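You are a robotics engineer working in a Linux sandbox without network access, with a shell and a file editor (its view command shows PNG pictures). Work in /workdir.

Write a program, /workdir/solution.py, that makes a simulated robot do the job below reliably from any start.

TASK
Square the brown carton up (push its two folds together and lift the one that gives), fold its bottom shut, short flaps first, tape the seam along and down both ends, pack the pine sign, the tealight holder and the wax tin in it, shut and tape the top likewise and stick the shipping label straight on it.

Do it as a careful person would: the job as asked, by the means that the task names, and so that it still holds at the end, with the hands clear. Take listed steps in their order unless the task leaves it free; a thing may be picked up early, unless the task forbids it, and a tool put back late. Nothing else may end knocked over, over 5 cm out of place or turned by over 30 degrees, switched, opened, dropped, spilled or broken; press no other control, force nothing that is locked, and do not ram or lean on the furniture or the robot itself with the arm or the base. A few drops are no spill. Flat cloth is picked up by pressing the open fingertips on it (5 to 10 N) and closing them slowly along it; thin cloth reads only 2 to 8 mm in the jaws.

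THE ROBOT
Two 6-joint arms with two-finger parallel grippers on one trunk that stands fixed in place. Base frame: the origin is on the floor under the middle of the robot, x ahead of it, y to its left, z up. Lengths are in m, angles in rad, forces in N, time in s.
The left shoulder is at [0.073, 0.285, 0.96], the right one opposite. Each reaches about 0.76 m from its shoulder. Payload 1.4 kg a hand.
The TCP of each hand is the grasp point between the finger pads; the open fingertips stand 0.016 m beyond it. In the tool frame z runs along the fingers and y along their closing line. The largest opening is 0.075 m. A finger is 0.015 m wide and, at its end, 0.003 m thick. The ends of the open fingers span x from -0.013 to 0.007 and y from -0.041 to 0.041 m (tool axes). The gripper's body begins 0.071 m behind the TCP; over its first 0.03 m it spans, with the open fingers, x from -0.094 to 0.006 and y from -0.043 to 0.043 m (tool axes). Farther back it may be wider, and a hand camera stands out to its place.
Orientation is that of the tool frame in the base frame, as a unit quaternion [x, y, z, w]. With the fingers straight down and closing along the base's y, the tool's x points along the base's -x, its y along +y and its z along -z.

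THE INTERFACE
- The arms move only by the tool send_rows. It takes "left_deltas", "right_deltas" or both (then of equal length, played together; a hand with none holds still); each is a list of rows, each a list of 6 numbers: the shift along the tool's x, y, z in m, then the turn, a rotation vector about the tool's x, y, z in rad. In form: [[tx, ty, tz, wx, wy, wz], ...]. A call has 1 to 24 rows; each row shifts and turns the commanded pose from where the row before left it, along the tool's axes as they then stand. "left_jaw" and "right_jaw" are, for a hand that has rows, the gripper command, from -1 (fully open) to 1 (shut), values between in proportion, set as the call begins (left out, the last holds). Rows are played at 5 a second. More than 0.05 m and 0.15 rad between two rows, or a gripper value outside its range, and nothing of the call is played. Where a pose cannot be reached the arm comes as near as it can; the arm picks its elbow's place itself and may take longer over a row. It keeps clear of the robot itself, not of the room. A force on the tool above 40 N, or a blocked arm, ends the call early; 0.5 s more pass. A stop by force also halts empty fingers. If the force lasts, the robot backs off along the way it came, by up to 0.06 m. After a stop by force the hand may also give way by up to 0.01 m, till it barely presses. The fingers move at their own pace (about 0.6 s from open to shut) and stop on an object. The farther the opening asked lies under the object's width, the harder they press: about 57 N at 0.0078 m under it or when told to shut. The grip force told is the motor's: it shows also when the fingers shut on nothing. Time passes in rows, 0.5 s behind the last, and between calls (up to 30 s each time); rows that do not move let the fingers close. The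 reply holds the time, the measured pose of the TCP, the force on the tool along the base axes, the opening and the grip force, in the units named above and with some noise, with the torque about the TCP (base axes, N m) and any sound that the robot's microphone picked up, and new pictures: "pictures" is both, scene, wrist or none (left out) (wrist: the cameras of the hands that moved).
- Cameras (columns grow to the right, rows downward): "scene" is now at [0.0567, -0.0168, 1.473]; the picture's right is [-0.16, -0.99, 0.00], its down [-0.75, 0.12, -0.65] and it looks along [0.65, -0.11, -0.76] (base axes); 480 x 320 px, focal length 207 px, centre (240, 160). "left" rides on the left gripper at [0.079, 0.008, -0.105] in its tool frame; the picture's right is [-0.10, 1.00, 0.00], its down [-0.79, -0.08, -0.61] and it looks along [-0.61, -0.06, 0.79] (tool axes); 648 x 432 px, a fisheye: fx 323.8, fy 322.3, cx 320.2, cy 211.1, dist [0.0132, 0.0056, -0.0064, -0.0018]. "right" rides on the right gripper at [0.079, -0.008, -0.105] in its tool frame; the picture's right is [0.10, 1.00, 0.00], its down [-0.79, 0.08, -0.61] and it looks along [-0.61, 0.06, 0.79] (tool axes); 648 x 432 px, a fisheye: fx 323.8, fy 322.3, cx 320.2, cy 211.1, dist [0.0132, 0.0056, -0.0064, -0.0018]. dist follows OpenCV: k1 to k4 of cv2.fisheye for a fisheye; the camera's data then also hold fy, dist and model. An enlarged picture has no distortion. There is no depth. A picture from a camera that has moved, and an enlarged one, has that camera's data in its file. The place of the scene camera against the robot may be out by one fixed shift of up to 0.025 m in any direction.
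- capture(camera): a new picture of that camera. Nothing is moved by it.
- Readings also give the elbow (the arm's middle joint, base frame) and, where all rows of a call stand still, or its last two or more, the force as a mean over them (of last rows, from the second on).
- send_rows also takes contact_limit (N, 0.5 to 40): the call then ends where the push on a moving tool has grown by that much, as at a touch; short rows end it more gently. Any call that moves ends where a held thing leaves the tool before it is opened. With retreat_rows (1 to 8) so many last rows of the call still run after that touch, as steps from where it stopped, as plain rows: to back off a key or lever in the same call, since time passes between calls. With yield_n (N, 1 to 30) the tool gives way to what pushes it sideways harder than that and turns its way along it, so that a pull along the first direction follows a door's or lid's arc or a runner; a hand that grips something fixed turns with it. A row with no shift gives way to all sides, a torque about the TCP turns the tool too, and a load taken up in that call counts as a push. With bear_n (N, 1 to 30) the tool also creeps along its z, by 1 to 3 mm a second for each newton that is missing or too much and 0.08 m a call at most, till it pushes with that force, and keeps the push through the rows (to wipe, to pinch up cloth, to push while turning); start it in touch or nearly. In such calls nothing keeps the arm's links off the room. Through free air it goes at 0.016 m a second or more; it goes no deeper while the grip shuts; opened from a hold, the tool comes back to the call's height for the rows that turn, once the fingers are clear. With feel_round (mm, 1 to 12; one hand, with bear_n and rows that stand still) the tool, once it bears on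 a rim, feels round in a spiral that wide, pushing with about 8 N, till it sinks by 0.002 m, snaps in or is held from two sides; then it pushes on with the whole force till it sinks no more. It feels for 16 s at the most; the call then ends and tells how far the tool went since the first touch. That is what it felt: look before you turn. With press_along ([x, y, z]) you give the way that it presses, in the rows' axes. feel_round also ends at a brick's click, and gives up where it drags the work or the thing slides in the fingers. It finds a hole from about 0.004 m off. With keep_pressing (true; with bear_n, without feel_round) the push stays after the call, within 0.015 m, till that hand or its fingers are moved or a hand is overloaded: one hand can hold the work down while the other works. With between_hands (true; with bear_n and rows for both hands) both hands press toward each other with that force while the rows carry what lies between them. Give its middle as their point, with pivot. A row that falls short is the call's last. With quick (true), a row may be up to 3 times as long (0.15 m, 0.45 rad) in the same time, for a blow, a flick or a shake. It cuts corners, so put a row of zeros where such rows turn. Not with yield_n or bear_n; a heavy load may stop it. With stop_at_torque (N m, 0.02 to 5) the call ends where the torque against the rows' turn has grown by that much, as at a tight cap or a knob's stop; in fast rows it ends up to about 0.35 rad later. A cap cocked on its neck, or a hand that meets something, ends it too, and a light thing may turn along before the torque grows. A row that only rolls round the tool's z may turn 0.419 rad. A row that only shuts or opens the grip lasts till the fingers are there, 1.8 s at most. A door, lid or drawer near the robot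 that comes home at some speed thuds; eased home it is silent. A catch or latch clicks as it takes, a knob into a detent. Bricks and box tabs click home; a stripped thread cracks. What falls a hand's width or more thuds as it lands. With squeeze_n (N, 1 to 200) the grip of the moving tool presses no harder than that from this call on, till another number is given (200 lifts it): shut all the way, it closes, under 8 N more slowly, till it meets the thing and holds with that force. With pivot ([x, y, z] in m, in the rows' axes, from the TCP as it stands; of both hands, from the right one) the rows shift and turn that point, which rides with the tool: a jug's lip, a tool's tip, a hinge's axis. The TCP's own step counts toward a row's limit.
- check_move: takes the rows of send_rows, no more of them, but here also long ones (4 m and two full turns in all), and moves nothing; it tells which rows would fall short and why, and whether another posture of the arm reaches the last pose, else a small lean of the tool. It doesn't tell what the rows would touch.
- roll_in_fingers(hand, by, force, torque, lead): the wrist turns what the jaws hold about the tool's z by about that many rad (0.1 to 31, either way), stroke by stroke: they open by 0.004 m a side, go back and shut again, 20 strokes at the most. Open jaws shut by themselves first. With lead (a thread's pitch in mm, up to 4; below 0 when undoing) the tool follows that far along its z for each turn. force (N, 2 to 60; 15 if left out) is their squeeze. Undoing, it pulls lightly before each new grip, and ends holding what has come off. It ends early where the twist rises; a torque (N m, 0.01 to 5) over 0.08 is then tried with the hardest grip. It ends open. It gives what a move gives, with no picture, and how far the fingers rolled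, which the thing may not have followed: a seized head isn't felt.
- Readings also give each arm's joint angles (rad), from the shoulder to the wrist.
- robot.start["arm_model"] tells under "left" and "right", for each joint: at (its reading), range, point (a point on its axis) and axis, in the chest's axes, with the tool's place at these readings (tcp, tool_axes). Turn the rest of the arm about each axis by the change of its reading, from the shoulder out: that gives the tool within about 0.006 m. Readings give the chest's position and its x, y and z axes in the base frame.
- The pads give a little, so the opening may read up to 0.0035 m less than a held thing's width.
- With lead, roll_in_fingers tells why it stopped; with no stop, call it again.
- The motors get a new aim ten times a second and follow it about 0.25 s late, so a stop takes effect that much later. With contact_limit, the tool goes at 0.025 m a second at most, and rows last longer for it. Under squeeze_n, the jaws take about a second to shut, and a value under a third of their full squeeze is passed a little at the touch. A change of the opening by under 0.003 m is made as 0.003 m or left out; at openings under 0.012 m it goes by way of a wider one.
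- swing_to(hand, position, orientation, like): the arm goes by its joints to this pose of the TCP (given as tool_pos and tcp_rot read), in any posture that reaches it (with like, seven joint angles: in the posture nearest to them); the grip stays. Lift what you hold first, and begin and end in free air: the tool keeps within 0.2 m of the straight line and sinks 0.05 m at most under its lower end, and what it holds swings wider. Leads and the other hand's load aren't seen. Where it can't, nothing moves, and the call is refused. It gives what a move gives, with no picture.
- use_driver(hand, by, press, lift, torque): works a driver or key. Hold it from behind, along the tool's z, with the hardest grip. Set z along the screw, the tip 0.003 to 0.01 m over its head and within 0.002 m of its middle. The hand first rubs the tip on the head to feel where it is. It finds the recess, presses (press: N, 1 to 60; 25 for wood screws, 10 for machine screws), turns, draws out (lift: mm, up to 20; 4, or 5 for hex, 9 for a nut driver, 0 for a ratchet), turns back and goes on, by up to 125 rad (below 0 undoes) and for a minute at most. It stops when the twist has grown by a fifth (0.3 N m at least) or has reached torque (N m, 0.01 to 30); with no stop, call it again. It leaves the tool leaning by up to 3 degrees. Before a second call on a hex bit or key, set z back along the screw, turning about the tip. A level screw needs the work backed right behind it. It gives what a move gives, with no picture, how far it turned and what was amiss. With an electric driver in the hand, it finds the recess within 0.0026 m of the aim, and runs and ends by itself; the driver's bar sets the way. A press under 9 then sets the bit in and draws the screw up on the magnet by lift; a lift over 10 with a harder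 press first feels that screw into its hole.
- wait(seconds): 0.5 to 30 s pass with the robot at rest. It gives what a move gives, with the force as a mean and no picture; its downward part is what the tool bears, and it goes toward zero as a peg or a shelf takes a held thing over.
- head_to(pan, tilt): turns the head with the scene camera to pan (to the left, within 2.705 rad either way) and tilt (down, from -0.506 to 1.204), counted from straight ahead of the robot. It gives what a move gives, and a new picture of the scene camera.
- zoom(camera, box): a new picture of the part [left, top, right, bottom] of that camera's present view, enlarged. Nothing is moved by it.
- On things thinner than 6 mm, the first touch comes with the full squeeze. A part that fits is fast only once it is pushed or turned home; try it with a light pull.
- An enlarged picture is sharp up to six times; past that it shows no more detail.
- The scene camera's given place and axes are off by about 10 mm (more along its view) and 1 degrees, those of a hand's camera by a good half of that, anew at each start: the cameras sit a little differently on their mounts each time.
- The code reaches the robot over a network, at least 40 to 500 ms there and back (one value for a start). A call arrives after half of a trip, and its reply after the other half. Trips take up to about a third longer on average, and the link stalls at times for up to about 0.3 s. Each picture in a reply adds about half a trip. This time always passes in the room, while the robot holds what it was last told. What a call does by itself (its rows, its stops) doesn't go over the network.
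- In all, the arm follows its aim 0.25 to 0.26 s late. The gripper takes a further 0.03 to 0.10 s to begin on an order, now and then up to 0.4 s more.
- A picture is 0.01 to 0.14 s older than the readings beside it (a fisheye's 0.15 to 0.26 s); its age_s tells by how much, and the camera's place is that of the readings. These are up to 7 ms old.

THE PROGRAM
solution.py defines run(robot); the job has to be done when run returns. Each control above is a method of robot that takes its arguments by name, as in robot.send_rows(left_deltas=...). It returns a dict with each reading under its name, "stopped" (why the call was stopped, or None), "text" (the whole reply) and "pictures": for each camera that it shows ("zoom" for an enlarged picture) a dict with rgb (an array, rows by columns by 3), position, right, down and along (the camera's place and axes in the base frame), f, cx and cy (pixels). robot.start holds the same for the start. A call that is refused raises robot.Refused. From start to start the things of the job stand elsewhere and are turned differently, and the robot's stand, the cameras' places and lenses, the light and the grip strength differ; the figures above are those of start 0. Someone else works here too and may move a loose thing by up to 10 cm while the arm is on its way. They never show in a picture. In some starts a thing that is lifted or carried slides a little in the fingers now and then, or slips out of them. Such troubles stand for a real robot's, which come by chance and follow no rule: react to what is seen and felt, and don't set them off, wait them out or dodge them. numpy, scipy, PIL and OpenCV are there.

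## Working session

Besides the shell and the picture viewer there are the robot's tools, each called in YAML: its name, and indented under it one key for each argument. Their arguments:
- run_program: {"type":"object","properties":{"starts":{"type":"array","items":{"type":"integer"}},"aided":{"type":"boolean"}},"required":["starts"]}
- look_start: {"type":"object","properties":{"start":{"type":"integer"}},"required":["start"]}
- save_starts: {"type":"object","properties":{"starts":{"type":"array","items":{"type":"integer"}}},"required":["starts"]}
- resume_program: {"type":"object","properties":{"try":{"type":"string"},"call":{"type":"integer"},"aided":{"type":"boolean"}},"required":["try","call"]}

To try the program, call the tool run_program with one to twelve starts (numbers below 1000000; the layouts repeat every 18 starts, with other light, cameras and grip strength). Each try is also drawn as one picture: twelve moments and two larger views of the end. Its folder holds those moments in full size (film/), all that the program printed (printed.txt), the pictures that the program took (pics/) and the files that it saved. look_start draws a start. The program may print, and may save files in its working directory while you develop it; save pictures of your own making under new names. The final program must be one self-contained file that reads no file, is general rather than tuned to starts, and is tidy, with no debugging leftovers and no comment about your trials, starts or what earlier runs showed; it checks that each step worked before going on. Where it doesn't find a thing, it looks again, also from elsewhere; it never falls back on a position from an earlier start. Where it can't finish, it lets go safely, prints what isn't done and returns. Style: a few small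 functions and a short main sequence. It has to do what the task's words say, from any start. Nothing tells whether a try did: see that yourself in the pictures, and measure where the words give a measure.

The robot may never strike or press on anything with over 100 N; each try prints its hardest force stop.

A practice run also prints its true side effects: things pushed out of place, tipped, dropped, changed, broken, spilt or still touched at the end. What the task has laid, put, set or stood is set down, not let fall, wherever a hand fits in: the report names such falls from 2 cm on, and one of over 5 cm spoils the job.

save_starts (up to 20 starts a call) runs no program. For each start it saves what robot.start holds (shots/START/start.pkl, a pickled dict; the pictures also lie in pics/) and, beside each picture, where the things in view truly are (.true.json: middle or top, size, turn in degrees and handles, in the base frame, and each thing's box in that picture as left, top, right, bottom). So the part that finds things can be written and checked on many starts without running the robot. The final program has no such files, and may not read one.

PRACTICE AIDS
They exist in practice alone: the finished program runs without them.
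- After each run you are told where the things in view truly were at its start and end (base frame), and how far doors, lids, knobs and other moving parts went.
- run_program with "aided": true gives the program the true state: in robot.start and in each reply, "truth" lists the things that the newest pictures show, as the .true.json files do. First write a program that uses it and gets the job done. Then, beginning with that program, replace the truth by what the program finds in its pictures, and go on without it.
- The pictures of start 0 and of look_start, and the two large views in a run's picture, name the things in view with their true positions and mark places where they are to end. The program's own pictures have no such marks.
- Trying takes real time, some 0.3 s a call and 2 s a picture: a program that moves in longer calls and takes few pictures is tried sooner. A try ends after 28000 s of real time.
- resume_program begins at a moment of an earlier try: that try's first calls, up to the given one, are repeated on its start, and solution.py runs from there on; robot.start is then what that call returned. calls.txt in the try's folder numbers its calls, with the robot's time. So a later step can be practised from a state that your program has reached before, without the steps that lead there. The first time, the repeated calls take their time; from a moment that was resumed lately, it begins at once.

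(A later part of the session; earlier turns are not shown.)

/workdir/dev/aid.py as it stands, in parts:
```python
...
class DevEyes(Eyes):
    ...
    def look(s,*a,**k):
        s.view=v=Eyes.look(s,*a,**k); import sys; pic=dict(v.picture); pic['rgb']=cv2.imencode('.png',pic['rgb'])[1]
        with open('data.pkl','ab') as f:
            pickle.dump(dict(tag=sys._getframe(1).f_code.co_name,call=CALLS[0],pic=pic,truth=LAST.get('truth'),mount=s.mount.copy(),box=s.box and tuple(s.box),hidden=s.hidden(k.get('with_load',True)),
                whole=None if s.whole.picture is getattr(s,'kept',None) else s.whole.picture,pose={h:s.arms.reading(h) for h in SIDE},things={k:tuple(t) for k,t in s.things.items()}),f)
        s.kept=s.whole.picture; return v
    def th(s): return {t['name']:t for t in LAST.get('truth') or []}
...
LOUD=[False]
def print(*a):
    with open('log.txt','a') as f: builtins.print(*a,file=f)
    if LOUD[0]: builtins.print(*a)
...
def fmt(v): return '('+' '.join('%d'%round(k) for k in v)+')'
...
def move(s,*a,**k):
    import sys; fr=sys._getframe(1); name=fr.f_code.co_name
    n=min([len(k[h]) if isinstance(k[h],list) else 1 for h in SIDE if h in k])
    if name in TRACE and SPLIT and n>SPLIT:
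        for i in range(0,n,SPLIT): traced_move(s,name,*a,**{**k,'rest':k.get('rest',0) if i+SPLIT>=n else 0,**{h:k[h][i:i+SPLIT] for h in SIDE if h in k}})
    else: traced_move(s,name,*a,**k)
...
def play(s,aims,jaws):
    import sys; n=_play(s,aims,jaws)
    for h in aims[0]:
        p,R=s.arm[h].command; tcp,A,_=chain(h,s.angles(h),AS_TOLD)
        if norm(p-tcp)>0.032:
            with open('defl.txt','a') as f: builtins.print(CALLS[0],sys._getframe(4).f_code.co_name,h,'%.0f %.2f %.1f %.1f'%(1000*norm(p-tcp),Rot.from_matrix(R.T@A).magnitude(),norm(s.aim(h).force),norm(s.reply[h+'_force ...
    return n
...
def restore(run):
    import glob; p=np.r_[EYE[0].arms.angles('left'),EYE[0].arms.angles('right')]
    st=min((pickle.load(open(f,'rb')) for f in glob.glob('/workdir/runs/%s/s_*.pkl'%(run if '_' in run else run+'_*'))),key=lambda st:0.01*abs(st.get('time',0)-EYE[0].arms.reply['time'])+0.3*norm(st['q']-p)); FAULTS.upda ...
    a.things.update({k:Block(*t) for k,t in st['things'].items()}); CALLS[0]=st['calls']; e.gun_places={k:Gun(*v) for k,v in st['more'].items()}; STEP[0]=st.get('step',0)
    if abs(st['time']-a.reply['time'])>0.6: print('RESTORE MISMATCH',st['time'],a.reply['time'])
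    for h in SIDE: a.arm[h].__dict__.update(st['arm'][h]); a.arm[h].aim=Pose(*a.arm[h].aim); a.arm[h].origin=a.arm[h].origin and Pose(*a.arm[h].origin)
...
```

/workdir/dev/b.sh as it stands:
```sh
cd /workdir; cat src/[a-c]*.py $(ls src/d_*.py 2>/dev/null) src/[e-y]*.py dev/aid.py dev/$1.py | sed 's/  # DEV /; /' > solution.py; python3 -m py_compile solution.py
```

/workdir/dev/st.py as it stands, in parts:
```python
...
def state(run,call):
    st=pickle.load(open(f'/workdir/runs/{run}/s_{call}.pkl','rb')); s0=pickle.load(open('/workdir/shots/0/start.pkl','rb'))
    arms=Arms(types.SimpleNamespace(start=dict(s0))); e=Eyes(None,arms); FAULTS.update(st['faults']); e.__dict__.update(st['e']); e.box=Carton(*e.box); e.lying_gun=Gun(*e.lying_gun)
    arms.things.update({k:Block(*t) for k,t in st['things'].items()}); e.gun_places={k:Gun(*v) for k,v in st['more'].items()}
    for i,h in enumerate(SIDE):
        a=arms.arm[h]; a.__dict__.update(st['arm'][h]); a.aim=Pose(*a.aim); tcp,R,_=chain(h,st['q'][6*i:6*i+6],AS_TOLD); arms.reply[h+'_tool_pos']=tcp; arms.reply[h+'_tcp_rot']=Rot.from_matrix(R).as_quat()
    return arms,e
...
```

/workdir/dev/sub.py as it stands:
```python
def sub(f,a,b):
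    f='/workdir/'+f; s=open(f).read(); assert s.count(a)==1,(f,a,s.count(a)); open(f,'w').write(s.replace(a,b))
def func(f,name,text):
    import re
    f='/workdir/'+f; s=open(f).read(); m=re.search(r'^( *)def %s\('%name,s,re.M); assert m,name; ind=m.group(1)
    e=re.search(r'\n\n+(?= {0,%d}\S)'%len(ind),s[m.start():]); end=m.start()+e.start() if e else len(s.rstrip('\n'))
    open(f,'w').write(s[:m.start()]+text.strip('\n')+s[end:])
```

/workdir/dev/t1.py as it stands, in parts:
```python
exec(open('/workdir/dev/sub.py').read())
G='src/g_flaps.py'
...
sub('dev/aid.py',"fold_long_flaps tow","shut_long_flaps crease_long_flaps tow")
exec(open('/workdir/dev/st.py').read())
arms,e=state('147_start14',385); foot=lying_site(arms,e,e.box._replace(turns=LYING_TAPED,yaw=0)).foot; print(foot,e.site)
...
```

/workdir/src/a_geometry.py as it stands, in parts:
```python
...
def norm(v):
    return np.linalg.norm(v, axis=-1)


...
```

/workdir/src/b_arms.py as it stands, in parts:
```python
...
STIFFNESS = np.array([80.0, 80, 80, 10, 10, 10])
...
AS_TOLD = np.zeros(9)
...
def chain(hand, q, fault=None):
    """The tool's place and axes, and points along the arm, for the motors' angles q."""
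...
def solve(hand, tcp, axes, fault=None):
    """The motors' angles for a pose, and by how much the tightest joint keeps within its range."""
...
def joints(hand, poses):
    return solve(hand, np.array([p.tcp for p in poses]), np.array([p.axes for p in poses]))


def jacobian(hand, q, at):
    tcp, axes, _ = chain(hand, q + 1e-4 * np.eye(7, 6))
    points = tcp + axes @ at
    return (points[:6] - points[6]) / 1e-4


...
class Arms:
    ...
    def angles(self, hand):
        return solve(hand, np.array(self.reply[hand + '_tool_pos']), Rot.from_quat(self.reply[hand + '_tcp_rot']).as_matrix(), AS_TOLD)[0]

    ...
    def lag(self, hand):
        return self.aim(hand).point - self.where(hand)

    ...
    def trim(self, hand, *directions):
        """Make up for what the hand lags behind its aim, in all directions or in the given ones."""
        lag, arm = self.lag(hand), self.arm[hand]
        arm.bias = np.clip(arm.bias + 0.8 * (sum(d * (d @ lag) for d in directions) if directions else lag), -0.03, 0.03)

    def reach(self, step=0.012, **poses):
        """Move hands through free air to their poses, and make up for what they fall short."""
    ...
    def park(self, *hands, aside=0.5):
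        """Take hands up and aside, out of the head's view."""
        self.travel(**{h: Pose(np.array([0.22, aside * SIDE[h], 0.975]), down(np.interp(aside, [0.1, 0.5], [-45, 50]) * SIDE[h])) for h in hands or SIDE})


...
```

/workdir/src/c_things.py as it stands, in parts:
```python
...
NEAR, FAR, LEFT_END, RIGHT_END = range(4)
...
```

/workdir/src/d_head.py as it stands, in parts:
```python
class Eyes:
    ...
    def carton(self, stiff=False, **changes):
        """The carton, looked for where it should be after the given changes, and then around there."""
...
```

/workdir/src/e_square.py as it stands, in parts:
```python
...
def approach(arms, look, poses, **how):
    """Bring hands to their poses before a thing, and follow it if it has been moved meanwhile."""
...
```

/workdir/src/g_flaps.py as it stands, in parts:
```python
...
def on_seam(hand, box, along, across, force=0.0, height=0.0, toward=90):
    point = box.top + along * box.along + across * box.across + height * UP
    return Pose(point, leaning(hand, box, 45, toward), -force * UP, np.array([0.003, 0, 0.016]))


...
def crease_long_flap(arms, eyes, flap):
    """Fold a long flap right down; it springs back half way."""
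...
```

View /workdir/pics/a.png

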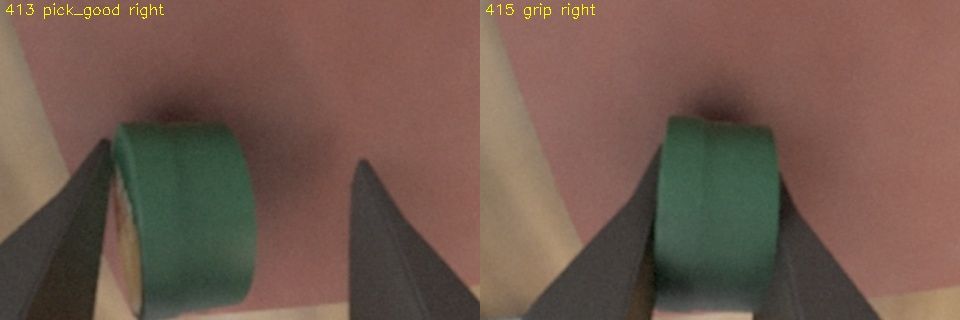

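```bash
cd /workdir && cat src/d_eyes.py src/d_gauge.py; sed -n 1,159p src/d_find.py
```

```text
# ---------------------------------------------------------------- seeing

NO_FACES, NOTHING = np.zeros((0, 3, 3)), np.zeros((0, 2, 3))


def above(values, level, width):
    return 0.5 + 0.5 * np.tanh((values - level) / width)


def sides(faces):
    """The four sides of each face (corner, side, side), as lines (start, run)."""
    o, u, v = np.moveaxis(faces, 1, 0)
    return np.stack([np.concatenate([o, o + v, o, o + u]), np.concatenate([u, u, v, v])], 1)


def solid(faces, lines=NOTHING):
    """A shape: its faces, and the lines at which edges are to be seen."""
    return faces, np.concatenate([sides(faces), lines])


def box_faces(block):
    """The top and the four upright faces of a block."""
    a, b, c = (2 * block.axes * block.half).T
    o = block.middle - (a + b + c) / 2
    return np.array([(o + c, a, b), (o, a, c), (o + b, a, c), (o, b, c), (o + a, b, c)])


def ring(middle, axes, radius, count=20):
    """A circle about the axes' z, as lines."""
    angles = np.linspace(0, 360, count + 1)
    points = middle + 1.008 * radius * (np.outer(cos(angles), axes[:, 0]) + np.outer(sin(angles), axes[:, 1]))
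    return np.stack([points[:-1], np.diff(points, axis=0)], 1)


class Sketch:
    """Points on the edges and spots on the faces of a shape, as far as an eye sees them."""

    def __init__(self, shape, eye, pitch=0.008):
        (faces, lines), self.pitch = shape, pitch
        counts = np.maximum(1, norm(lines[:, 1]) // pitch).astype(int)
        self.line = np.repeat(np.arange(len(lines)), counts)
        self.part = np.concatenate([(np.arange(n) + 0.5) / n for n in counts])[:, None]
        points = self.edges(shape)[0]
        keep = np.flatnonzero(self.in_sight(points, faces, eye))
        keep = keep[np.unique(np.round(unit(points[keep] - eye) / pitch), axis=0, return_index=True)[1]]
        self.line, self.part = self.line[keep], self.part[keep]
        self.points, self.ways = self.edges(shape)
        grid = np.array(list(itertools.product((np.arange(7) + 0.5) / 7, repeat=2)))
        spots = (faces[:, :1] + grid @ faces[:, 1:]).reshape(-1, 3)
        areas = np.abs((np.repeat(np.cross(faces[:, 1], faces[:, 2]), 49, 0) * unit(eye - spots)).sum(1)) / 49
        keep = self.in_sight(spots, faces, eye)
        self.spots, self.areas = spots[keep], areas[keep]

    def edges(self, shape):
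        lines = shape[1][self.line]
        return lines[:, 0] + self.part * lines[:, 1], unit(lines[:, 1])

    @staticmethod
    def in_sight(points, faces, eye):
        normals, rays = np.cross(faces[:, 1], faces[:, 2]), eye - points
        t = ((faces[:, 0] * normals).sum(1) - points @ normals.T) / (rays @ normals.T + 1e-15)
        hits = points[:, None] + t[..., None] * rays[:, None] - faces[:, 0]
        uv = np.einsum('pfi,fij->pfj', hits, np.linalg.pinv(faces[:, 1:]))
        return ~((t > 0.002) & (uv > 0).all(2) & (uv < 1).all(2)).any(1)


class View:
    """A picture of the head camera: where its pixels look, which colours and which edges they show."""

    def __init__(self, picture, mount=np.zeros(6), whole=None, hidden=()):
        self.picture, self.focal = picture, picture['f']
        self.centre = np.array([picture['cx'], picture['cy']]) - 0.5
        self.remount(mount)
        logs = np.log(cv2.GaussianBlur(picture['rgb'].astype(np.float32), (0, 0), 1.0) + 4)
        self.tone = np.array([logs.mean(2), logs[..., 0] - logs[..., 1], logs[..., 1] - logs[..., 2]])
        self.wood = self.wood_tone() if whole is None else whole.wood + self.tone_against(whole)
        self.open, self.ground = np.ones(logs.shape[:2], np.float32), 1
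        if whole:
            self.open[max(0, int(self.project(PLATE_EDGE + 0.008 * AHEAD)[1])):] = 0
        for ball in hidden:
            radius = self.focal * (ball[3] + 0.004) / max(0.1, (ball[:3] - self.eye) @ self.axes[:, 2])
            cv2.circle(self.open, tuple(np.clip(self.project(ball[:3]), -9999, 9999).astype(int).tolist()), int(radius), 0, -1)
        down_slope, right_slope = np.gradient(self.tone * np.float32([1, 2, 1.5])[:, None, None], axis=(1, 2))
        xx, xy, yy = (right_slope ** 2).sum(0), (right_slope * down_slope).sum(0), (down_slope ** 2).sum(0)
        self.slopes = np.sqrt([np.abs(xx * float(sin(a) ** 2) - xy * float(sin(2 * a)) + yy * float(cos(a) ** 2)) for a in range(0, 180, 15)])
        edges = self.slopes / (self.slopes + 0.03)
        edges -= np.roll(edges, 6, 0)
        self.edges = {blur: np.array([(cv2.GaussianBlur(cv2.dilate(e, np.ones((blur, blur))), (0, 0), 0.4 * blur + 0.4) - 0.06) * self.open
                                      for e in edges]) for blur in (1, 5)}

    def remount(self, mount):
        """mount: how the camera really sits against what it tells, as a shift and a turn."""
        self.eye = self.picture['position'] + mount[:3]
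        self.axes = Rot.from_rotvec(mount[3:]).as_matrix() @ np.column_stack([self.picture[k] for k in ('right', 'down', 'along')])

    def wood_tone(self):
        table = np.array(list(itertools.product(np.arange(0.36, 0.66, 0.01), np.arange(-0.75, 0.55, 0.01), [TABLE])))
        tones = self.tones(table)
        return np.median(tones[(tones[:, 1] > 0.12) & (tones[:, 2] > 0.22)], 0)

    def tones(self, points):
        return np.column_stack([self.sample(tone, self.project(points)) for tone in self.tone])

    def tone_against(self, whole):
        """By how much this picture is lighter and tinted, where it shows the same as the first one."""
        points = self.at_height(np.array(list(itertools.product(range(8, 480, 16), range(8, 320, 16)))), TABLE)
        changes = self.tones(points) - whole.tones(points)
        changes = changes[(np.abs(changes[:, 1:]).max(1) < 0.08) & (np.abs(whole.tones(points)[:, 0] - whole.wood[0]) < 0.6)]
        return np.median(changes, 0) if len(changes) > 20 else ZERO

    def colour(self, name):
        """How surely (0 to 1) each pixel has that colour; colours are told against the table's wood."""
        light, red, yellow = self.tone - self.wood[:, None, None]
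        grey = above(-red, 0.1, 0.03) * above(-yellow, 0.14, 0.03) * above(red, -0.36, 0.03)
        return {'card': lambda: above(cv2.GaussianBlur(yellow - 1.5 * red, (0, 0), 1.5), 0, 0.03) * above(yellow, -0.1, 0.03) * above(red, -0.15, 0.03),
                'wood': lambda: above(-np.abs(yellow - 2.1 * red), -0.2, 0.04) * above(yellow, -0.12, 0.03) * above(light, -0.7, 0.1),
                'grey': lambda: grey,
                'black': lambda: grey * above(-light, -0.1, 0.1),
                'white': lambda: grey * above(light, 0.45, 0.1),
                'maroon': lambda: above(red, 0.1, 0.03) * above(-yellow, 0.15, 0.02) * above(-red, -0.4, 0.03),
                'red': lambda: np.maximum(above(red - 0.5 * yellow, 0.45, 0.04) * above(-yellow, 0.1, 0.04), above(red - yellow, 0.6, 0.06)),
                'walnut': lambda: above(red, 0.12, 0.03) * above(yellow, -0.14, 0.02),
                'green': lambda: above(-red, 0.38, 0.03)}[name]().astype(np.float32) * self.ground

    def outline(self, points):
        """A mask of the pixels that the points' hull covers."""
        return cv2.fillConvexPoly(np.zeros_like(self.open), cv2.convexHull(self.project(points).astype(np.int32)), 1)

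    def project(self, points):
        d = (points - self.eye) @ self.axes
        return self.centre + self.focal * d[..., :2] / np.maximum(d[..., 2:], 0.05)

    def at_height(self, pixels, z):
        rays = ((pixels - self.centre) / self.focal) @ self.axes[:, :2].T + self.axes[:, 2]
        return self.eye + rays * (z - self.eye[2]) / np.minimum(rays[..., 2:], -0.01)

    @staticmethod
    def sample(image, pixels, layer=None):
        u, v = np.moveaxis(pixels, -1, 0).astype(np.float32)
        if layer is not None:
            height = image.shape[1]
            image, v = image.reshape(-1, image.shape[2]), np.where((v >= 0) & (v <= height - 1), v + height * layer, -9).astype(np.float32)
        shape = (-1, u.shape[-1])
        return cv2.remap(image, u.reshape(shape), v.reshape(shape), cv2.INTER_LINEAR).reshape(u.shape) if u.size else u

    def directed(self, points, ways):
        pixels = self.project(points)
        way = self.project(points + 0.002 * ways) - pixels
        return pixels, way, np.round(np.arctan2(way[..., 1], way[..., 0]) * 12 / np.pi).astype(int) % 12

    def match(self, sketch, paint, blur, pivot=ZERO, moves=np.zeros((1, 3))):
        """How well a sketch fits the edges and the paint, for each of the moves (x, y, yaw about pivot)."""
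        turns = Rot.from_euler('z', -moves[:, 2:], degrees=True).as_matrix()
        shifts = (pivot + moves * [1, 1, 0])[:, None]
        pixels, _, layer = self.directed((sketch.points - pivot) @ turns + shifts, sketch.ways @ turns)
        spots = self.sample(paint, self.project((sketch.spots - pivot) @ turns + shifts))
        return sketch.pitch * self.sample(self.edges[blur], pixels, layer).sum(1) + 25 * spots @ sketch.areas

    def paint(self, name):
        return (self.colour(name) - 0.5) * self.open

    def search(self, shape, x, paint, reach, swing, step=0.008, swing_step=5):
        """The best of the shape's placings x = (x, y, yaw, ...) on a grid, and its score."""
        shifts, yaws = np.arange(-(reach // step), reach // step + 1) * step, np.arange(-(swing // swing_step), swing // swing_step + 1) * swing_step
        moves = np.array(list(itertools.product(shifts, shifts, yaws)))
        scores = self.match(Sketch(shape(x), self.eye, 0.012), paint, 5, on_table(x), moves)
        return np.concatenate([x[:3] + moves[scores.argmax()], x[3:]]), scores.max()

    def sightings(self, shape, reach, pitch=0.006):
        """Look across the shape's edges for the picture's; gives a function for how far a shape's edges miss those."""
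        sketch = Sketch(shape, self.eye, pitch)
        pixels, way, layer = self.directed(sketch.points, sketch.ways)
        across, offsets = unit(way + 1e-9) @ [[0, 1], [-1, 0]], np.arange(-reach, reach + 0.1, 0.25)
        found = self.sample(self.edges[1], pixels[:, None] + offsets[:, None] * across[:, None], layer[:, None])
        nearest = (found * np.exp(-0.7 * (offsets / reach) ** 2)).argmax(1)
        seen = pixels + offsets[nearest, None] * across
        weight = np.clip(found[np.arange(len(found)), nearest], 0, 0.4) * (norm(way) * norm(sketch.points - self.eye) > 0.0005 * self.focal)
        return lambda shape: 2 * weight * ((self.project(sketch.edges(shape)[0]) - seen) * across).sum(1)

    def refine(self, shape, x, spread, reaches=(6, 3, 2)):
        """Fit the numbers x of a shape to the picture's edges; spread tells how far each may be off."""
        guess, spread = np.array(x, float), np.array(spread, float)
        x = np.zeros(len(guess))
        for reach in reaches:
            miss = self.sightings(shape(guess + x * spread), reach)
            x = adjust(lambda x: miss(shape(guess + x * spread)), x)
        return guess + x * spread

    def quality(self, shape, colour):
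        """How much of a shape is in view, how clear its edges are there, and how much of it has its colour."""
        sketch = Sketch(shape, self.eye)
        pixels, _, layer = self.directed(sketch.points, sketch.ways)
        shown, spots = self.sample(self.open, pixels), self.project(sketch.spots)
        areas = sketch.areas * self.sample(self.open, spots)
        return (shown.mean(), self.sample(self.edges[1], pixels, layer).sum() / (shown.sum() + 1),
                self.sample(self.colour(colour), spots) @ areas / (areas.sum() + 1e-9))

    def merit(self, shape, colour):
        shown, edges, coloured = self.quality(shape, colour)
        return min(shown, 0.4) * edges * (0.2 + coloured)

    def peak(self, colour, z, size, near, within):
        """Where, at height z, a patch of that size shows most of a colour."""
        xs, ys = (near[k] + np.arange(-within[k], within[k], 0.004) for k in (0, 1))
        grid = np.stack(np.broadcast_arrays(xs[:, None], ys, z), -1)
        amount = self.sample(self.colour(colour) * self.open, self.project(grid))
        return grid.reshape(-1, 3)[cv2.GaussianBlur(amount, (0, 0), size / 0.012, borderType=cv2.BORDER_CONSTANT).argmax()]


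def adjust(misses, x):
    """Robust Gauss-Newton steps; x is scaled so that it is expected to be about 0 +- 1."""
    for _ in range(2):
        now = misses(x)
        slope = np.column_stack([(misses(x + 0.01 * e) - now) / 0.01 for e in np.eye(len(x))])
        step = np.zeros(len(x))
        for _ in range(6):
            weighted = slope.T / (1 + ((now + slope @ step) / 0.6) ** 2)
            step = np.linalg.solve(weighted @ slope + np.eye(len(x)), -weighted @ now - x)
        x = x + step
    return x


# ---------------------------------------------------------------- gauging the arms

FAULT_SPREAD = np.array([0.011, 0.014, 0.014, 0.09, 0.02, 0.035, 0.02, 0.015, 0.005])
CAMERA_AT, CAMERA_SIGHT = np.array([0.079, 0, -0.105]), unit([-0.45, 0, 0.89])
Shot = namedtuple('Shot', 'hand q at head_rays hand_rays')


def gauging_poses(arms, hand, count=12):
    """Postures, as unlike as can be, in which the hand's camera faces the leaflet."""
    sheet = arms.things['leaflet']
    q = arms.chance.uniform(LOW + 0.2, HIGH - 0.2, (300000, 6))
    tcp, axes, _ = chain(hand, q)
    sight = sheet.middle - 0.1 * sheet.axes[:, 0] - tcp - axes @ CAMERA_AT
    q = q[(np.abs((tcp - [0.38, 0.08 * SIDE[hand], 0.94]) / [0.13, 0.23, 0.11]).max(1) < 1) & (axes[:, 2, 2] < 0.1) & (norm(sight) < 0.55)
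          & ((unit(sight) * (axes @ CAMERA_SIGHT)).sum(1) > cos(33)) & (unit(sight) @ sheet.axes[:, 0] > cos(55))]
    q = q[arms.clearance(arms.arm[hand].balls(q)) > 0.04]
    chosen = [0]
    while len(chosen) < count:
        chosen.append(norm(q[:, None] - q[chosen]).min(1).argmax())
    q = q[chosen][np.argsort(q[chosen, 5])]
    return [Pose(tcp, axes, ZERO, ZERO) for tcp, axes in zip(*chain(hand, q)[:2])]


def on_page(sheet, spots):
    """Points on the leaflet's face, by millimetres from a corner."""
    return sheet.middle + (0.001 * spots - [0.23, 0.17]) @ sheet.axes[:, 1:].T - 0.1 * sheet.axes[:, 0]


def marks(rgb, project, sheet):
    """Striking points of the leaflet as a picture shows it, and their descriptions."""
    pixels = project(on_page(sheet, np.stack(np.meshgrid(np.arange(460), np.arange(340)), -1))).astype(np.float32)
    page = cv2.remap(cv2.cvtColor(rgb, cv2.COLOR_RGB2GRAY), pixels, None, cv2.INTER_LINEAR)
    spots, looks = cv2.SIFT_create(contrastThreshold=0.012).detectAndCompute(cv2.GaussianBlur(page, (0, 0), 1), None)
    return np.array([spot.pt for spot in spots]), looks


def hand_shot(hand, q, picture, head, head_marks, sheet):
    """The rays from the head, and from the hand's camera in the tool's axes, to the same points of the leaflet."""
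    def fisheye(points):
        d = (points - picture['position']) @ np.column_stack([picture[k] for k in ('right', 'down', 'along')])
        off = np.minimum(1.5, np.arctan2(norm(d[..., :2]), d[..., 2]))[..., None]
        bent = off * np.polyval([*picture['dist'][::-1], 1], off ** 2)
        return [picture['cx'], picture['cy']] + bent * unit(d[..., :2]) * [picture['f'], picture['fy']] - 0.5

    (spots, looks), (tcp, axes, _) = marks(picture['rgb'], fisheye, sheet), chain(hand, q, AS_TOLD)
    expect(len(spots) > 12, 'the leaflet is not in view')
    pairs = np.array([(spots[a.queryIdx], head_marks[0][a.trainIdx])
                      for a, b in cv2.BFMatcher().knnMatch(looks, head_marks[1], k=2) if a.distance < 0.8 * b.distance])
    expect(len(pairs) > 12, 'the leaflet is not in view')
    pairs = pairs[cv2.findHomography(pairs[:, 0], pairs[:, 1], cv2.RANSAC, 2.0)[1][:, 0] > 0]
    expect(len(np.unique(pairs[:, 1].round(-1), axis=0)) > 12, 'the leaflet is not in view')
    seen, known = on_page(sheet, pairs[np.linspace(0, len(pairs) - 1, 32).astype(int)]).swapaxes(0, 1)
    return Shot(hand, q + sag(hand, q), (picture['position'] - tcp) @ axes, unit(known - head.eye), unit(seen - picture['position']) @ axes)


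def arm_faults(shots, eye, sheet):
    """The faults of both arms that bring the shots into line, and by how many pixels they then still miss.
    The leaflet and the hands' cameras may be a little off as well."""
    groups = [Shot(*map(np.array, zip(*(shot for shot in shots if shot.hand == hand)))) for hand in SIDE]

    def misses(x):
        normal, found = unit(sheet.axes @ [1, 0.01 * x[0], 0.015 * x[1]]), []
        depth = (sheet.middle - 0.1 * sheet.axes[:, 0] - eye) @ normal + 0.003 * x[2]
        for hand, shot, own in zip(SIDE, groups, x[3:].reshape(2, -1)):
            tcp, axes, _ = chain(hand, shot.q, FAULT_SPREAD * own[:9])
            points = eye + shot.head_rays * depth / (shot.head_rays @ normal)[..., None]
            rays = unit((points - tcp[:, None]) @ axes - (shot.at + 0.004 * own[9:12])[:, None])
            found.append(324 * (rays @ Rot.from_rotvec(0.006 * own[12:]).as_matrix() - shot.hand_rays))
        return np.concatenate(found).reshape(-1, 3)

    def weighed(x, scale):
        miss = misses(x)
        return np.concatenate([(miss / (1 + (norm(miss)[:, None] / scale) ** 2) ** 0.35).ravel() / 3.5, x])

    x = np.zeros(33)
    for scale in (30, 8, 3):
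        x = least_squares(weighed, x, args=[scale]).x
    return FAULT_SPREAD * x[3:].reshape(2, -1)[:, :9], np.median(norm(misses(x)))


# ---------------------------------------------------------------- finding the things

BLACK_BOARD, RED_BOARD = (0.33, 0.28, 0.015), (0.2, 0.26, 0.015)
LABEL_HEIGHT = BOARD + 0.075
PLATE_EDGE = np.array([0.156, -0.25, 0.893])
COLOUR_AND_SWING = {'pine sign': ('wood', 90), 'tealight holder': ('walnut', 45), 'wax tin': ('green', 0)}
# For each flap: the angles that it may have, and how much a degree off the expected one counts against a fit.
FLAP_ANGLES = 2 * [(range(-6, 97, 3), 0.0006)] + 2 * [(range(-45, 112, 3), 0.0012)]
MOUNT_SPREAD = 0.01


def standing(x, size, foot):
    return Block(np.array([x[0], x[1], foot + size[2] / 2]), yawed(x[2]), np.array(size) / 2)


def slab(size, foot):
    """The shape, by (x, y, yaw), of a block that stands at height foot."""
    return lambda x: solid(box_faces(standing(x, size, foot)))


def square(middle, axes, side):
    return np.array([(middle - axes @ [side / 2, side / 2, 0], side * axes[:, 0], side * axes[:, 1])])


def good_shape(name, foot):
    def shape(x):
        block = standing(x, GOODS[name], foot)
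        top = block.middle + block.half[2] * UP
        if name == 'wax tin':
            rim, height = ring(top, block.axes, 0.028, 16), 2 * block.half[2] * UP
            wall = np.concatenate([ring(top, block.axes, 0.027, 16), np.tile(-height, (16, 1, 1))], 1)
            return np.vstack([wall, square(top, block.axes, 0.039)]), np.vstack([rim, rim - [height, ZERO]])
        return solid(box_faces(block), ring(top, block.axes, 0.0204) if name == 'tealight holder' else NOTHING)
    return shape


def gun_shape(gun):
    def top(point, z):
        return gun.roller + gun.axes @ (point + z * UP)

    handle = box_faces(Block(top(np.array([-0.231, 0.033, 0]), 0), gun.axes, np.array([0.064, 0.01, 0.018])))
    rings = [ring(top(point, z), gun.axes, radius)
             for point, z, radius in ((ROLL, 0.026, 0.053), (ROLL, 0.026, 0.0375), (ROLL, 0.029, 0.0145), (ZERO, 0.0275, ROLLER))]
    return np.vstack([handle, square(top(ROLL, 0.026), gun.axes, 0.04)]), np.vstack([sides(handle), *rings])


def lying_gun(x):
    """The gun on its board, by (x, y, yaw) of its roll."""
    return Gun(np.array([x[0], x[1], BOARD + 0.029]) - yawed(x[2]) @ ROLL, yawed(x[2]))


def hanging_label(x):
    """The label's shape by (x, y, yaw, z) of its held end, and by how it is rolled, is pitched and droops."""
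    axes = yawed(x[2]) @ turn(AHEAD, x[4])
    runs, width = [LABEL[0] / 3 * axes @ turn(LEFT, x[5] + k * x[6])[:, 0] for k in (0, 0.7, 1)], LABEL[1] * axes[:, 1]
    corners = np.cumsum([x[[0, 1, 3]] - width / 2, *runs[:2]], 0)
    faces = np.array([(corner, run, width) for corner, run in zip(corners, runs)])
    return faces, sides(faces)[[*range(7), 11]]


def leaflet(x):
    axes = yawed(x[2]) @ turn(LEFT, 30.5)
    return Block(on_table(x) + axes @ [0.1, 0, 0.154], axes, np.array([0.1, 0.211, 0.151]))


def leaflet_shape(x):
    return NO_FACES, sides(box_faces(leaflet(x))[3:4])


def plate_shape(x):
    return NO_FACES, np.array([(PLATE_EDGE, 0.35 * LEFT)])


def carton_of(box, x):
    return box._replace(foot=on_table(x), yaw=x[2], skew=x[3], flaps=tuple(x[4:]))


def carton_shape(box):
    """The carton's shape by (x, y, yaw, skew, four flaps)."""
    return lambda x: solid(carton_of(box, x).faces())


def carton_numbers(box):
    return np.array([*box.foot[:2], box.yaw, box.skew, *box.flaps])


def fit(view, shape, colour, guess, reach, swing):
    """(x, y, yaw) of a thing of a known shape and colour."""
    paint = view.paint(colour)
    x = view.search(shape, np.array(guess, float), paint, reach, swing, max(0.004, reach / 8))[0]
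    x = view.search(shape, x, paint, max(0.006, reach / 8), min(swing, 4), 0.003, 2)[0]
    return view.refine(shape, x, [0.01, 0.01, 3])


def fit_carton(view, box, reach=0.024, swing=10, stiff=False):
    """The carton near a guess; a stiff one keeps its skew and its flaps."""
    shape, paint = carton_shape(box), view.paint('card')

    def varied(x, index, values):
        return [np.concatenate([x[:index], [value], x[index + 1:]]) for value in values]

    def sharpness(x):
        return view.match(Sketch(shape(x), view.eye), paint * (box.turns == LYING), 1)[0]

    shears, folds = (box.turns in ways and not (stiff or box.taped) for ways in ((LYING, BOTTOM_UP), (BOTTOM_UP, UPRIGHT)))
    x = view.search(shape, carton_numbers(box), paint, reach, swing, 0.008 if reach < 0.05 else 0.012)[0]
    if box.turns % 1:
        tilted = [box._replace(turns=BOTTOM_UP + tilt / 90) for tilt in range(25, 76, 4)]
        (x, _), box = max(((view.search(carton_shape(b), x, paint, 0.024, 0, 0.006), b) for b in tilted), key=lambda found: found[0][1])
        shape = carton_shape(box)
    elif shears:
        skews = (FLAT, 13, 22, 32, 43, 54, 65, 75, 83, 90, 98, 108) if box.turns == LYING else (25, 35, 45, 55, 65, 75, 82, 90, 98, 110)
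        tries = varied(x, 3, [skew for skew in skews if abs(skew - box.skew) < 25])
        x = max((view.search(shape, t, paint, 0.016, 0 if box.turns == LYING else 5) for t in tries), key=lambda found: found[1])[0]
    x = view.search(shape, x, paint, 0.008, 4, 0.004, 2)[0]
    spread = [0.01, 0.01, 3, *np.where([shears and x[3] > FLAT] + [folds] * 4, 4, 1e-3)]
    x = view.refine(shape, x, spread)
    if shears and box.turns == LYING and x[3] > 50:
        skews = np.add.outer([x[3], 180 - x[3]], np.arange(-9, 10, 1.5)).flat
        x = max((t + np.pad(0.15 * (cos(t[3]) - cos(x[3])) * yawed(x[2])[:2, 1], (0, 6)) for t in varied(x, 3, skews)), key=sharpness)
    elif folds:
        for index, (guess, (angles, cost)) in enumerate(zip(box.flaps, FLAP_ANGLES[:2 if min(box.flaps[:2]) > 40 else 4]), 4):
            x = max(varied(x, index, angles), key=lambda t: sharpness(t) - cost * min(abs(t[index] - guess), 35))
    return carton_of(box, view.refine(shape, x, spread, (2, 2)))


def fit_held_gun(view, gun, grip):
    """The gun near a guess, which is off mainly by a turn about the grip; its red hub leads the way."""
    def turned(x):
        spin = Rot.from_rotvec(x[3:]).as_matrix()
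        return Gun(grip + x[:3] + spin @ (gun.roller - grip), spin @ gun.axes)

    spread, hub = np.repeat([0.003, 0.05], 3), view.project(view.peak('red', gun.hub[2], 0.05, gun.hub, (0.05, 0.05)))
    x = spread * least_squares(lambda x: [*(view.project(turned(spread * x).hub) - hub), *x], np.zeros(6)).x
    return turned(view.refine(lambda x: gun_shape(turned(x)), x, spread, (6, 4, 3, 2)))


def plate_offset(view):
    """How far ahead of its place the edge of the robot's own plate seems to lie."""
    offsets = np.arange(-0.05, 0.05, 0.001)
    grid = PLATE_EDGE + offsets[:, None, None] * AHEAD + np.linspace(0, 0.35, 30)[:, None] * LEFT
    return offsets[np.cumsum(view.sample(view.colour('grey'), view.project(grid)).mean(1) - 0.6).argmax()]


def calibrate(sights, mount):
    """The camera's mount that fits best to things of known size and height; a sight is (view, shape, (x, y, yaw))."""
    numbers = np.concatenate([mount / MOUNT_SPREAD, np.zeros(3 * len(sights))])

    def shapes(numbers):
        for (view, shape, x), change in zip(sights, numbers[6:].reshape(-1, 3)):
            view.remount(numbers[:6] * MOUNT_SPREAD)
            yield view, shape(x + change * [0.05, 0.05, 5])

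    for reach in (6, 5, 4, 3, 2, 2):
        misses = [view.sightings(shape, reach, 0.008) for view, shape in shapes(numbers)]
        numbers = adjust(lambda numbers: np.concatenate([miss(shape) for miss, (_, shape) in zip(misses, shapes(numbers))]), numbers)
    return numbers[:6] * MOUNT_SPREAD
```

```bash
cd /workdir && cat dev/st.py; cat > /tmp/a.py <<'E'
exec(open('/workdir/dev/st.py').read())
import glob,re
for s in (117,114,108,104,116):
    log=open('/workdir/runs/188_start%d/log.txt'%s).read()
    c=int(re.findall(r'#(\d+) > pick_gun',log[log.index('STEP 6'):])[0]) if s!=117 else 281
    arms,eyes=state('188_start%d'%s,c); b=eyes.box
    p=on_seam('right',b,-0.072,0,17); q=joints('right',[p])[0][0]
    print(s,b.foot[:2],round(b.yaw),q.round(2),(jacobian('right',q,p.at)@p.force/STIFFNESS).round(3))
    if s!=117: print('    cmd-q',(solve('right',*arms.arm['right'].command,AS_TOLD)[0]-arms.angles('right')).round(3), arms.arm['right'].bias)
E
python3 /tmp/a.py
```

```text
exec(open('/workdir/dev/off.py').read())
import types
def state(run,call):
    st=pickle.load(open(f'/workdir/runs/{run}/s_{call}.pkl','rb')); s0=pickle.load(open('/workdir/shots/0/start.pkl','rb'))
    arms=Arms(types.SimpleNamespace(start=dict(s0))); e=Eyes(None,arms); FAULTS.update(st['faults']); e.__dict__.update(st['e']); e.box=Carton(*e.box); e.lying_gun=Gun(*e.lying_gun)
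    arms.things.update({k:Block(*t) for k,t in st['things'].items()}); e.gun_places={k:Gun(*v) for k,v in st['more'].items()}
    for i,h in enumerate(SIDE):
        a=arms.arm[h]; a.__dict__.update(st['arm'][h]); a.aim=Pose(*a.aim); tcp,R,_=chain(h,st['q'][6*i:6*i+6],AS_TOLD); arms.reply[h+'_tool_pos']=tcp; arms.reply[h+'_tcp_rot']=Rot.from_matrix(R).as_quat()
    return arms,e
def why(arms,hand,poses,ignore=('carton',),opening=0):
    q,m=joints(hand,poses); b=balls(hand,q,opening,arms.arm[hand].held); lim=np.minimum(q-LOW,HIGH-q).min(0); n=balls(hand,q,opening,fault=AS_TOLD)
    out={'J%d'%(lim.argmin()+1):lim.min()/6,'reach':m.min()/6+1e-6,'table':(b[...,2]-TABLE-b[...,3]).min(),'plate':(PLATE.gap(b[...,:3])-b[...,3]).min(),'nplate':(PLATE.gap(n[...,:3])-n[...,3]).min(),'self':apart(b[...,:2,:],b[...,11:,:]).min()}
    out.update({n:(t.gap(b[...,:3])-b[...,3]).min() for n,t in arms.things.items() if n not in ignore}); k=min(out,key=out.get); return '%s %.0f'%(k[:6],1000*out[k])
def to_faces(box,b):
    F=box.faces(); d=b[...,None,:3]-F[:,0]; u=np.clip((d*F[:,1]).sum(-1)/(F[:,1]**2).sum(-1),0,1); v=np.clip((d*F[:,2]).sum(-1)/(F[:,2]**2).sum(-1),0,1)
    return norm(d-u[...,None]*F[:,1]-v[...,None]*F[:,2])-b[...,None,3]
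117 [0.375 0.015] -31 [ 0.62  0.    2.22  0.28  0.29 -0.28] [ 0.     0.079  0.078  0.234 -0.049 -0.   ]
114 [0.406 0.04 ] -28 [ 0.63  0.08  2.13  0.18  0.31 -0.34] [ 0.     0.082  0.078  0.23  -0.053 -0.   ]
    cmd-q [-0.004  0.101  0.088  0.214 -0.05   0.004] [0.    0.001 0.001]
108 [ 0.365 -0.011] -35 [ 0.65 -0.15  2.36  0.2   0.2  -0.24] [ 0.     0.071  0.08   0.241 -0.037 -0.   ]
    cmd-q [ 0.003  0.069  0.096  0.233 -0.04   0.01 ] [0.    0.002 0.005]
104 [ 0.349 -0.012] -27 [ 0.63 -0.28  2.41  0.2   0.31 -0.29] [ 0.     0.064  0.079  0.229 -0.054 -0.   ]
    cmd-q [ 0.001  0.106  0.091  0.158 -0.069 -0.003] [ 0.005  0.003 -0.002]
116 [0.391 0.02 ] -30 [ 0.64 -0.02  2.2   0.19  0.25 -0.38] [ 0.     0.078  0.079  0.233 -0.049 -0.   ]
    cmd-q [ 0.002  0.113  0.071  0.177 -0.065  0.003] [0.008 0.005 0.002]
```

```bash
cd /workdir && python3 - <<'E'
exec(open('/workdir/dev/sub.py').read())
sub('dev/aid.py',"norm(s.reply[h+'_force'])),file=f)","norm(s.reply[h+'_force'])),(solve(h,p,R,AS_TOLD)[0]-s.angles(h)).round(2),file=f)")
E
cat > dev/m3.py <<'E'
TRIES=1; TRACE=set(); SHOW='zoom'; FORCES=True; SPLIT=0; LOCAL=False; LOUD=[1]
def err(arms,eyes,f):
    p,R=arms.arm['right'].command; t,A,_=chain('right',arms.angles('right'),AS_TOLD)
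    eyes.look(eyes.box.middle,0.2); th=eyes.th()
    print(f,(solve('right',p,R,AS_TOLD)[0]-arms.angles('right')).round(3),'%.3f %.3f'%(norm(p-t),Rot.from_matrix(R.T@A).magnitude()),fmt(1000*arms.lag('right')),fmt(arms.reply['right_force']),[th.get('brown carton %s bottom flap'%n,{}).get('now') for n in ('front','back')])
def main(arms,eyes):
    restore('188'); box=eyes.carton()
    crease_long_flap(arms,eyes,FAR)
    def fingers(box, *how): return on_seam('right', box, -0.072, 0, *how)
    arms.park('left')
    box = approach(arms, eyes.carton_place, lambda box: dict(right=fingers(box, 0, 0.075)), opening=0.072)
    arms.reach(right=fingers(box, 0, 0.05))
    arms.move(step=0.008, right=[fingers(box, 2, 0.03), fingers(box, 8, 0.016)])
    arms.move(step=0.008, rest=1, opening=0.044, right=fingers(box, 12)); err(arms,eyes,12)
    arms.trim('right', box.across, box.along)
    for f in (13,14,15,16,16.5,17,17.5,18,19,20):
        arms.move(rest=2, right=fingers(box, f)); err(arms,eyes,f)
E
sh dev/b.sh m3
```

```text
(no output)
```

resume_program:
  try: "188_start117"
  call: 263
  aided: true

```text
start 117: the program ran to its end; ended at 593 s after 25 calls; force stops 1, the hardest at 40 N; side effects: order carton back bottom is still touched; order carton front bottom is still touched; picture: runs/190_start117/film.png
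truly, at the start (base frame, m): pine sign middle [0.41, -0.355, 0.764], turned 16.0 degrees; brown carton inside top [0.332, -0.01, 0.818], turned -88.0 degrees; tealight holder middle [0.489, -0.459, 0.775], turned 10.0 degrees; wax tin middle [0.394, -0.484, 0.769], turned 14.0 degrees; shipping label middle [0.566, 0.392, 0.83], turned -89.0 degrees; brown carton left bottom flap middle [0.29, 0.019, 0.748], turned to 0.0 degrees (shut 90.0, open 0.0); brown carton back bottom flap middle [0.293, -0.161, 0.751], turned to 0.0 degrees (shut 90.0, open 0.0); brown carton front bottom flap middle [0.288, -0.012, 0.742], turned to 0.0 degrees (shut 90.0, open 0.0); brown carton back wall middle [0.381, -0.158, 0.751], turned to 178.0 degrees (shut 90.0, open 0.0); brown carton left wall middle [0.375, 0.022, 0.748], turned to 2.0 degrees (shut 90.0, open 0.0); brown carton back top flap middle [0.47, -0.155, 0.751], turned to 0.0 degrees (shut 90.0, open 0.0); brown carton left top flap middle [0.46, 0.024, 0.748], turned to 0.0 degrees (shut 90.0, open 0.0); brown carton front top flap middle [0.465, -0.006, 0.742], turned to 0.0 degrees (shut 90.0, open 0.0); red work board middle [0.428, -0.423, 0.747], turned 14.0 degrees; red tape gun middle [0.496, 0.252, 0.784], turned 1.0 degrees; carton leaflet middle [0.68, -0.112, 0.873], turned -88.0 degrees
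truly, at the end (base frame, m): brown carton middle [0.304, 0.055, 0.866], turned -120.0 degrees; pine sign middle [0.41, -0.355, 0.764], turned 16.0 degrees; brown carton inside top [0.37, 0.016, 0.911], turned -120.0 degrees; tealight holder middle [0.489, -0.459, 0.775], turned 10.0 degrees; wax tin middle [0.394, -0.484, 0.769], turned 14.0 degrees; shipping label middle [0.566, 0.392, 0.83], turned -89.0 degrees; brown carton right bottom flap middle [0.335, -0.042, 0.908], turned to 97.9 degrees (shut 90.0, open 0.0); brown carton front bottom flap middle [0.336, 0.036, 0.922], turned to 82.1 degrees (shut 90.0, open 0.0); brown carton back bottom flap middle [0.404, -0.002, 0.923], turned to 81.2 degrees (shut 90.0, open 0.0); brown carton right wall middle [0.316, -0.075, 0.866], turned to 90.4 degrees (shut 90.0, open 0.0); brown carton back wall middle [0.437, -0.022, 0.866], turned to 89.6 degrees (shut 90.0, open 0.0); brown carton left bottom flap middle [0.405, 0.076, 0.91], turned to 94.8 degrees (shut 90.0, open 0.0); brown carton right top flap middle [0.316, -0.075, 0.782], turned to 0.0 degrees (shut 90.0, open 0.0); brown carton left wall middle [0.424, 0.109, 0.866], turned to 90.4 degrees (shut 90.0, open 0.0); brown carton front top flap middle [0.304, 0.055, 0.778], turned to 0.4 degrees (shut 90.0, open 0.0); brown carton back top flap middle [0.436, -0.021, 0.778], turned to 1.4 degrees (shut 90.0, open 0.0)
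truly, parts that move: brown carton left bottom flap turns from 90 (shut) to 0 (open) degrees: 0 at the start, -44.6 to 172 on the way, 94.8 at the end; brown carton back bottom flap turns from 90 (shut) to 0 (open) degrees: 0 at the start, -10.5 to 90.6 on the way, 81.2 at the end; brown carton front bottom flap turns from 90 (shut) to 0 (open) degrees: 0 at the start, -0.9 to 90.7 on the way, 82.1 at the end; brown carton back wall turns from 90 (shut) to 0 (open) degrees: 178 at the start, 45 to 178 on the way, 89.6 at the end; brown carton left wall turns from 90 (shut) to 0 (open) degrees: 2 at the start, 2 to 135 on the way, 90.4 at the end; brown carton back top flap turns from 90 (shut) to 0 (open) degrees: 0 at the start, -0.4 to 2.3 on the way, 1.4 at the end; brown carton left top flap turns from 90 (shut) to 0 (open) degrees: 0 at the start, 0 to 0 on the way, 0 at the end; brown carton front top flap turns from 90 (shut) to 0 (open) degrees: 0 at the start, -0.8 to 5.1 on the way, 0.4 at the end
 550 #264 BOX 1 (0.376 0.014) y-30 a90[49 10 93 95]
 550 #264 > crease_long_flap
 573 #274 BOX 1 (0.374 0.016) y-31 a90[50 50 93 95]
12 [ 0.006  0.086  0.068  0.164 -0.034  0.002] 0.091 0.319 (-2 1 -5) (1 0 14) [90.7, 90.4]
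13 [ 0.009  0.086  0.073  0.188 -0.039  0.001] 0.098 0.349 (-3 -1 -4) (2 0 16) [90.7, 90.5]
14 [ 0.007  0.083  0.078  0.2   -0.038  0.001] 0.102 0.363 (-2 0 -2) (0 0 16) [90.7, 90.5]
15 [ 0.008  0.086  0.08   0.217 -0.043 -0.001] 0.108 0.384 (-2 0 0) (1 0 17) [90.7, 90.6]
#287 TROUBLE the arm was stopped: stopped in row 3 (right hand): the arm was blocked (hand on something outside); the commanded pose is now the measured one
```

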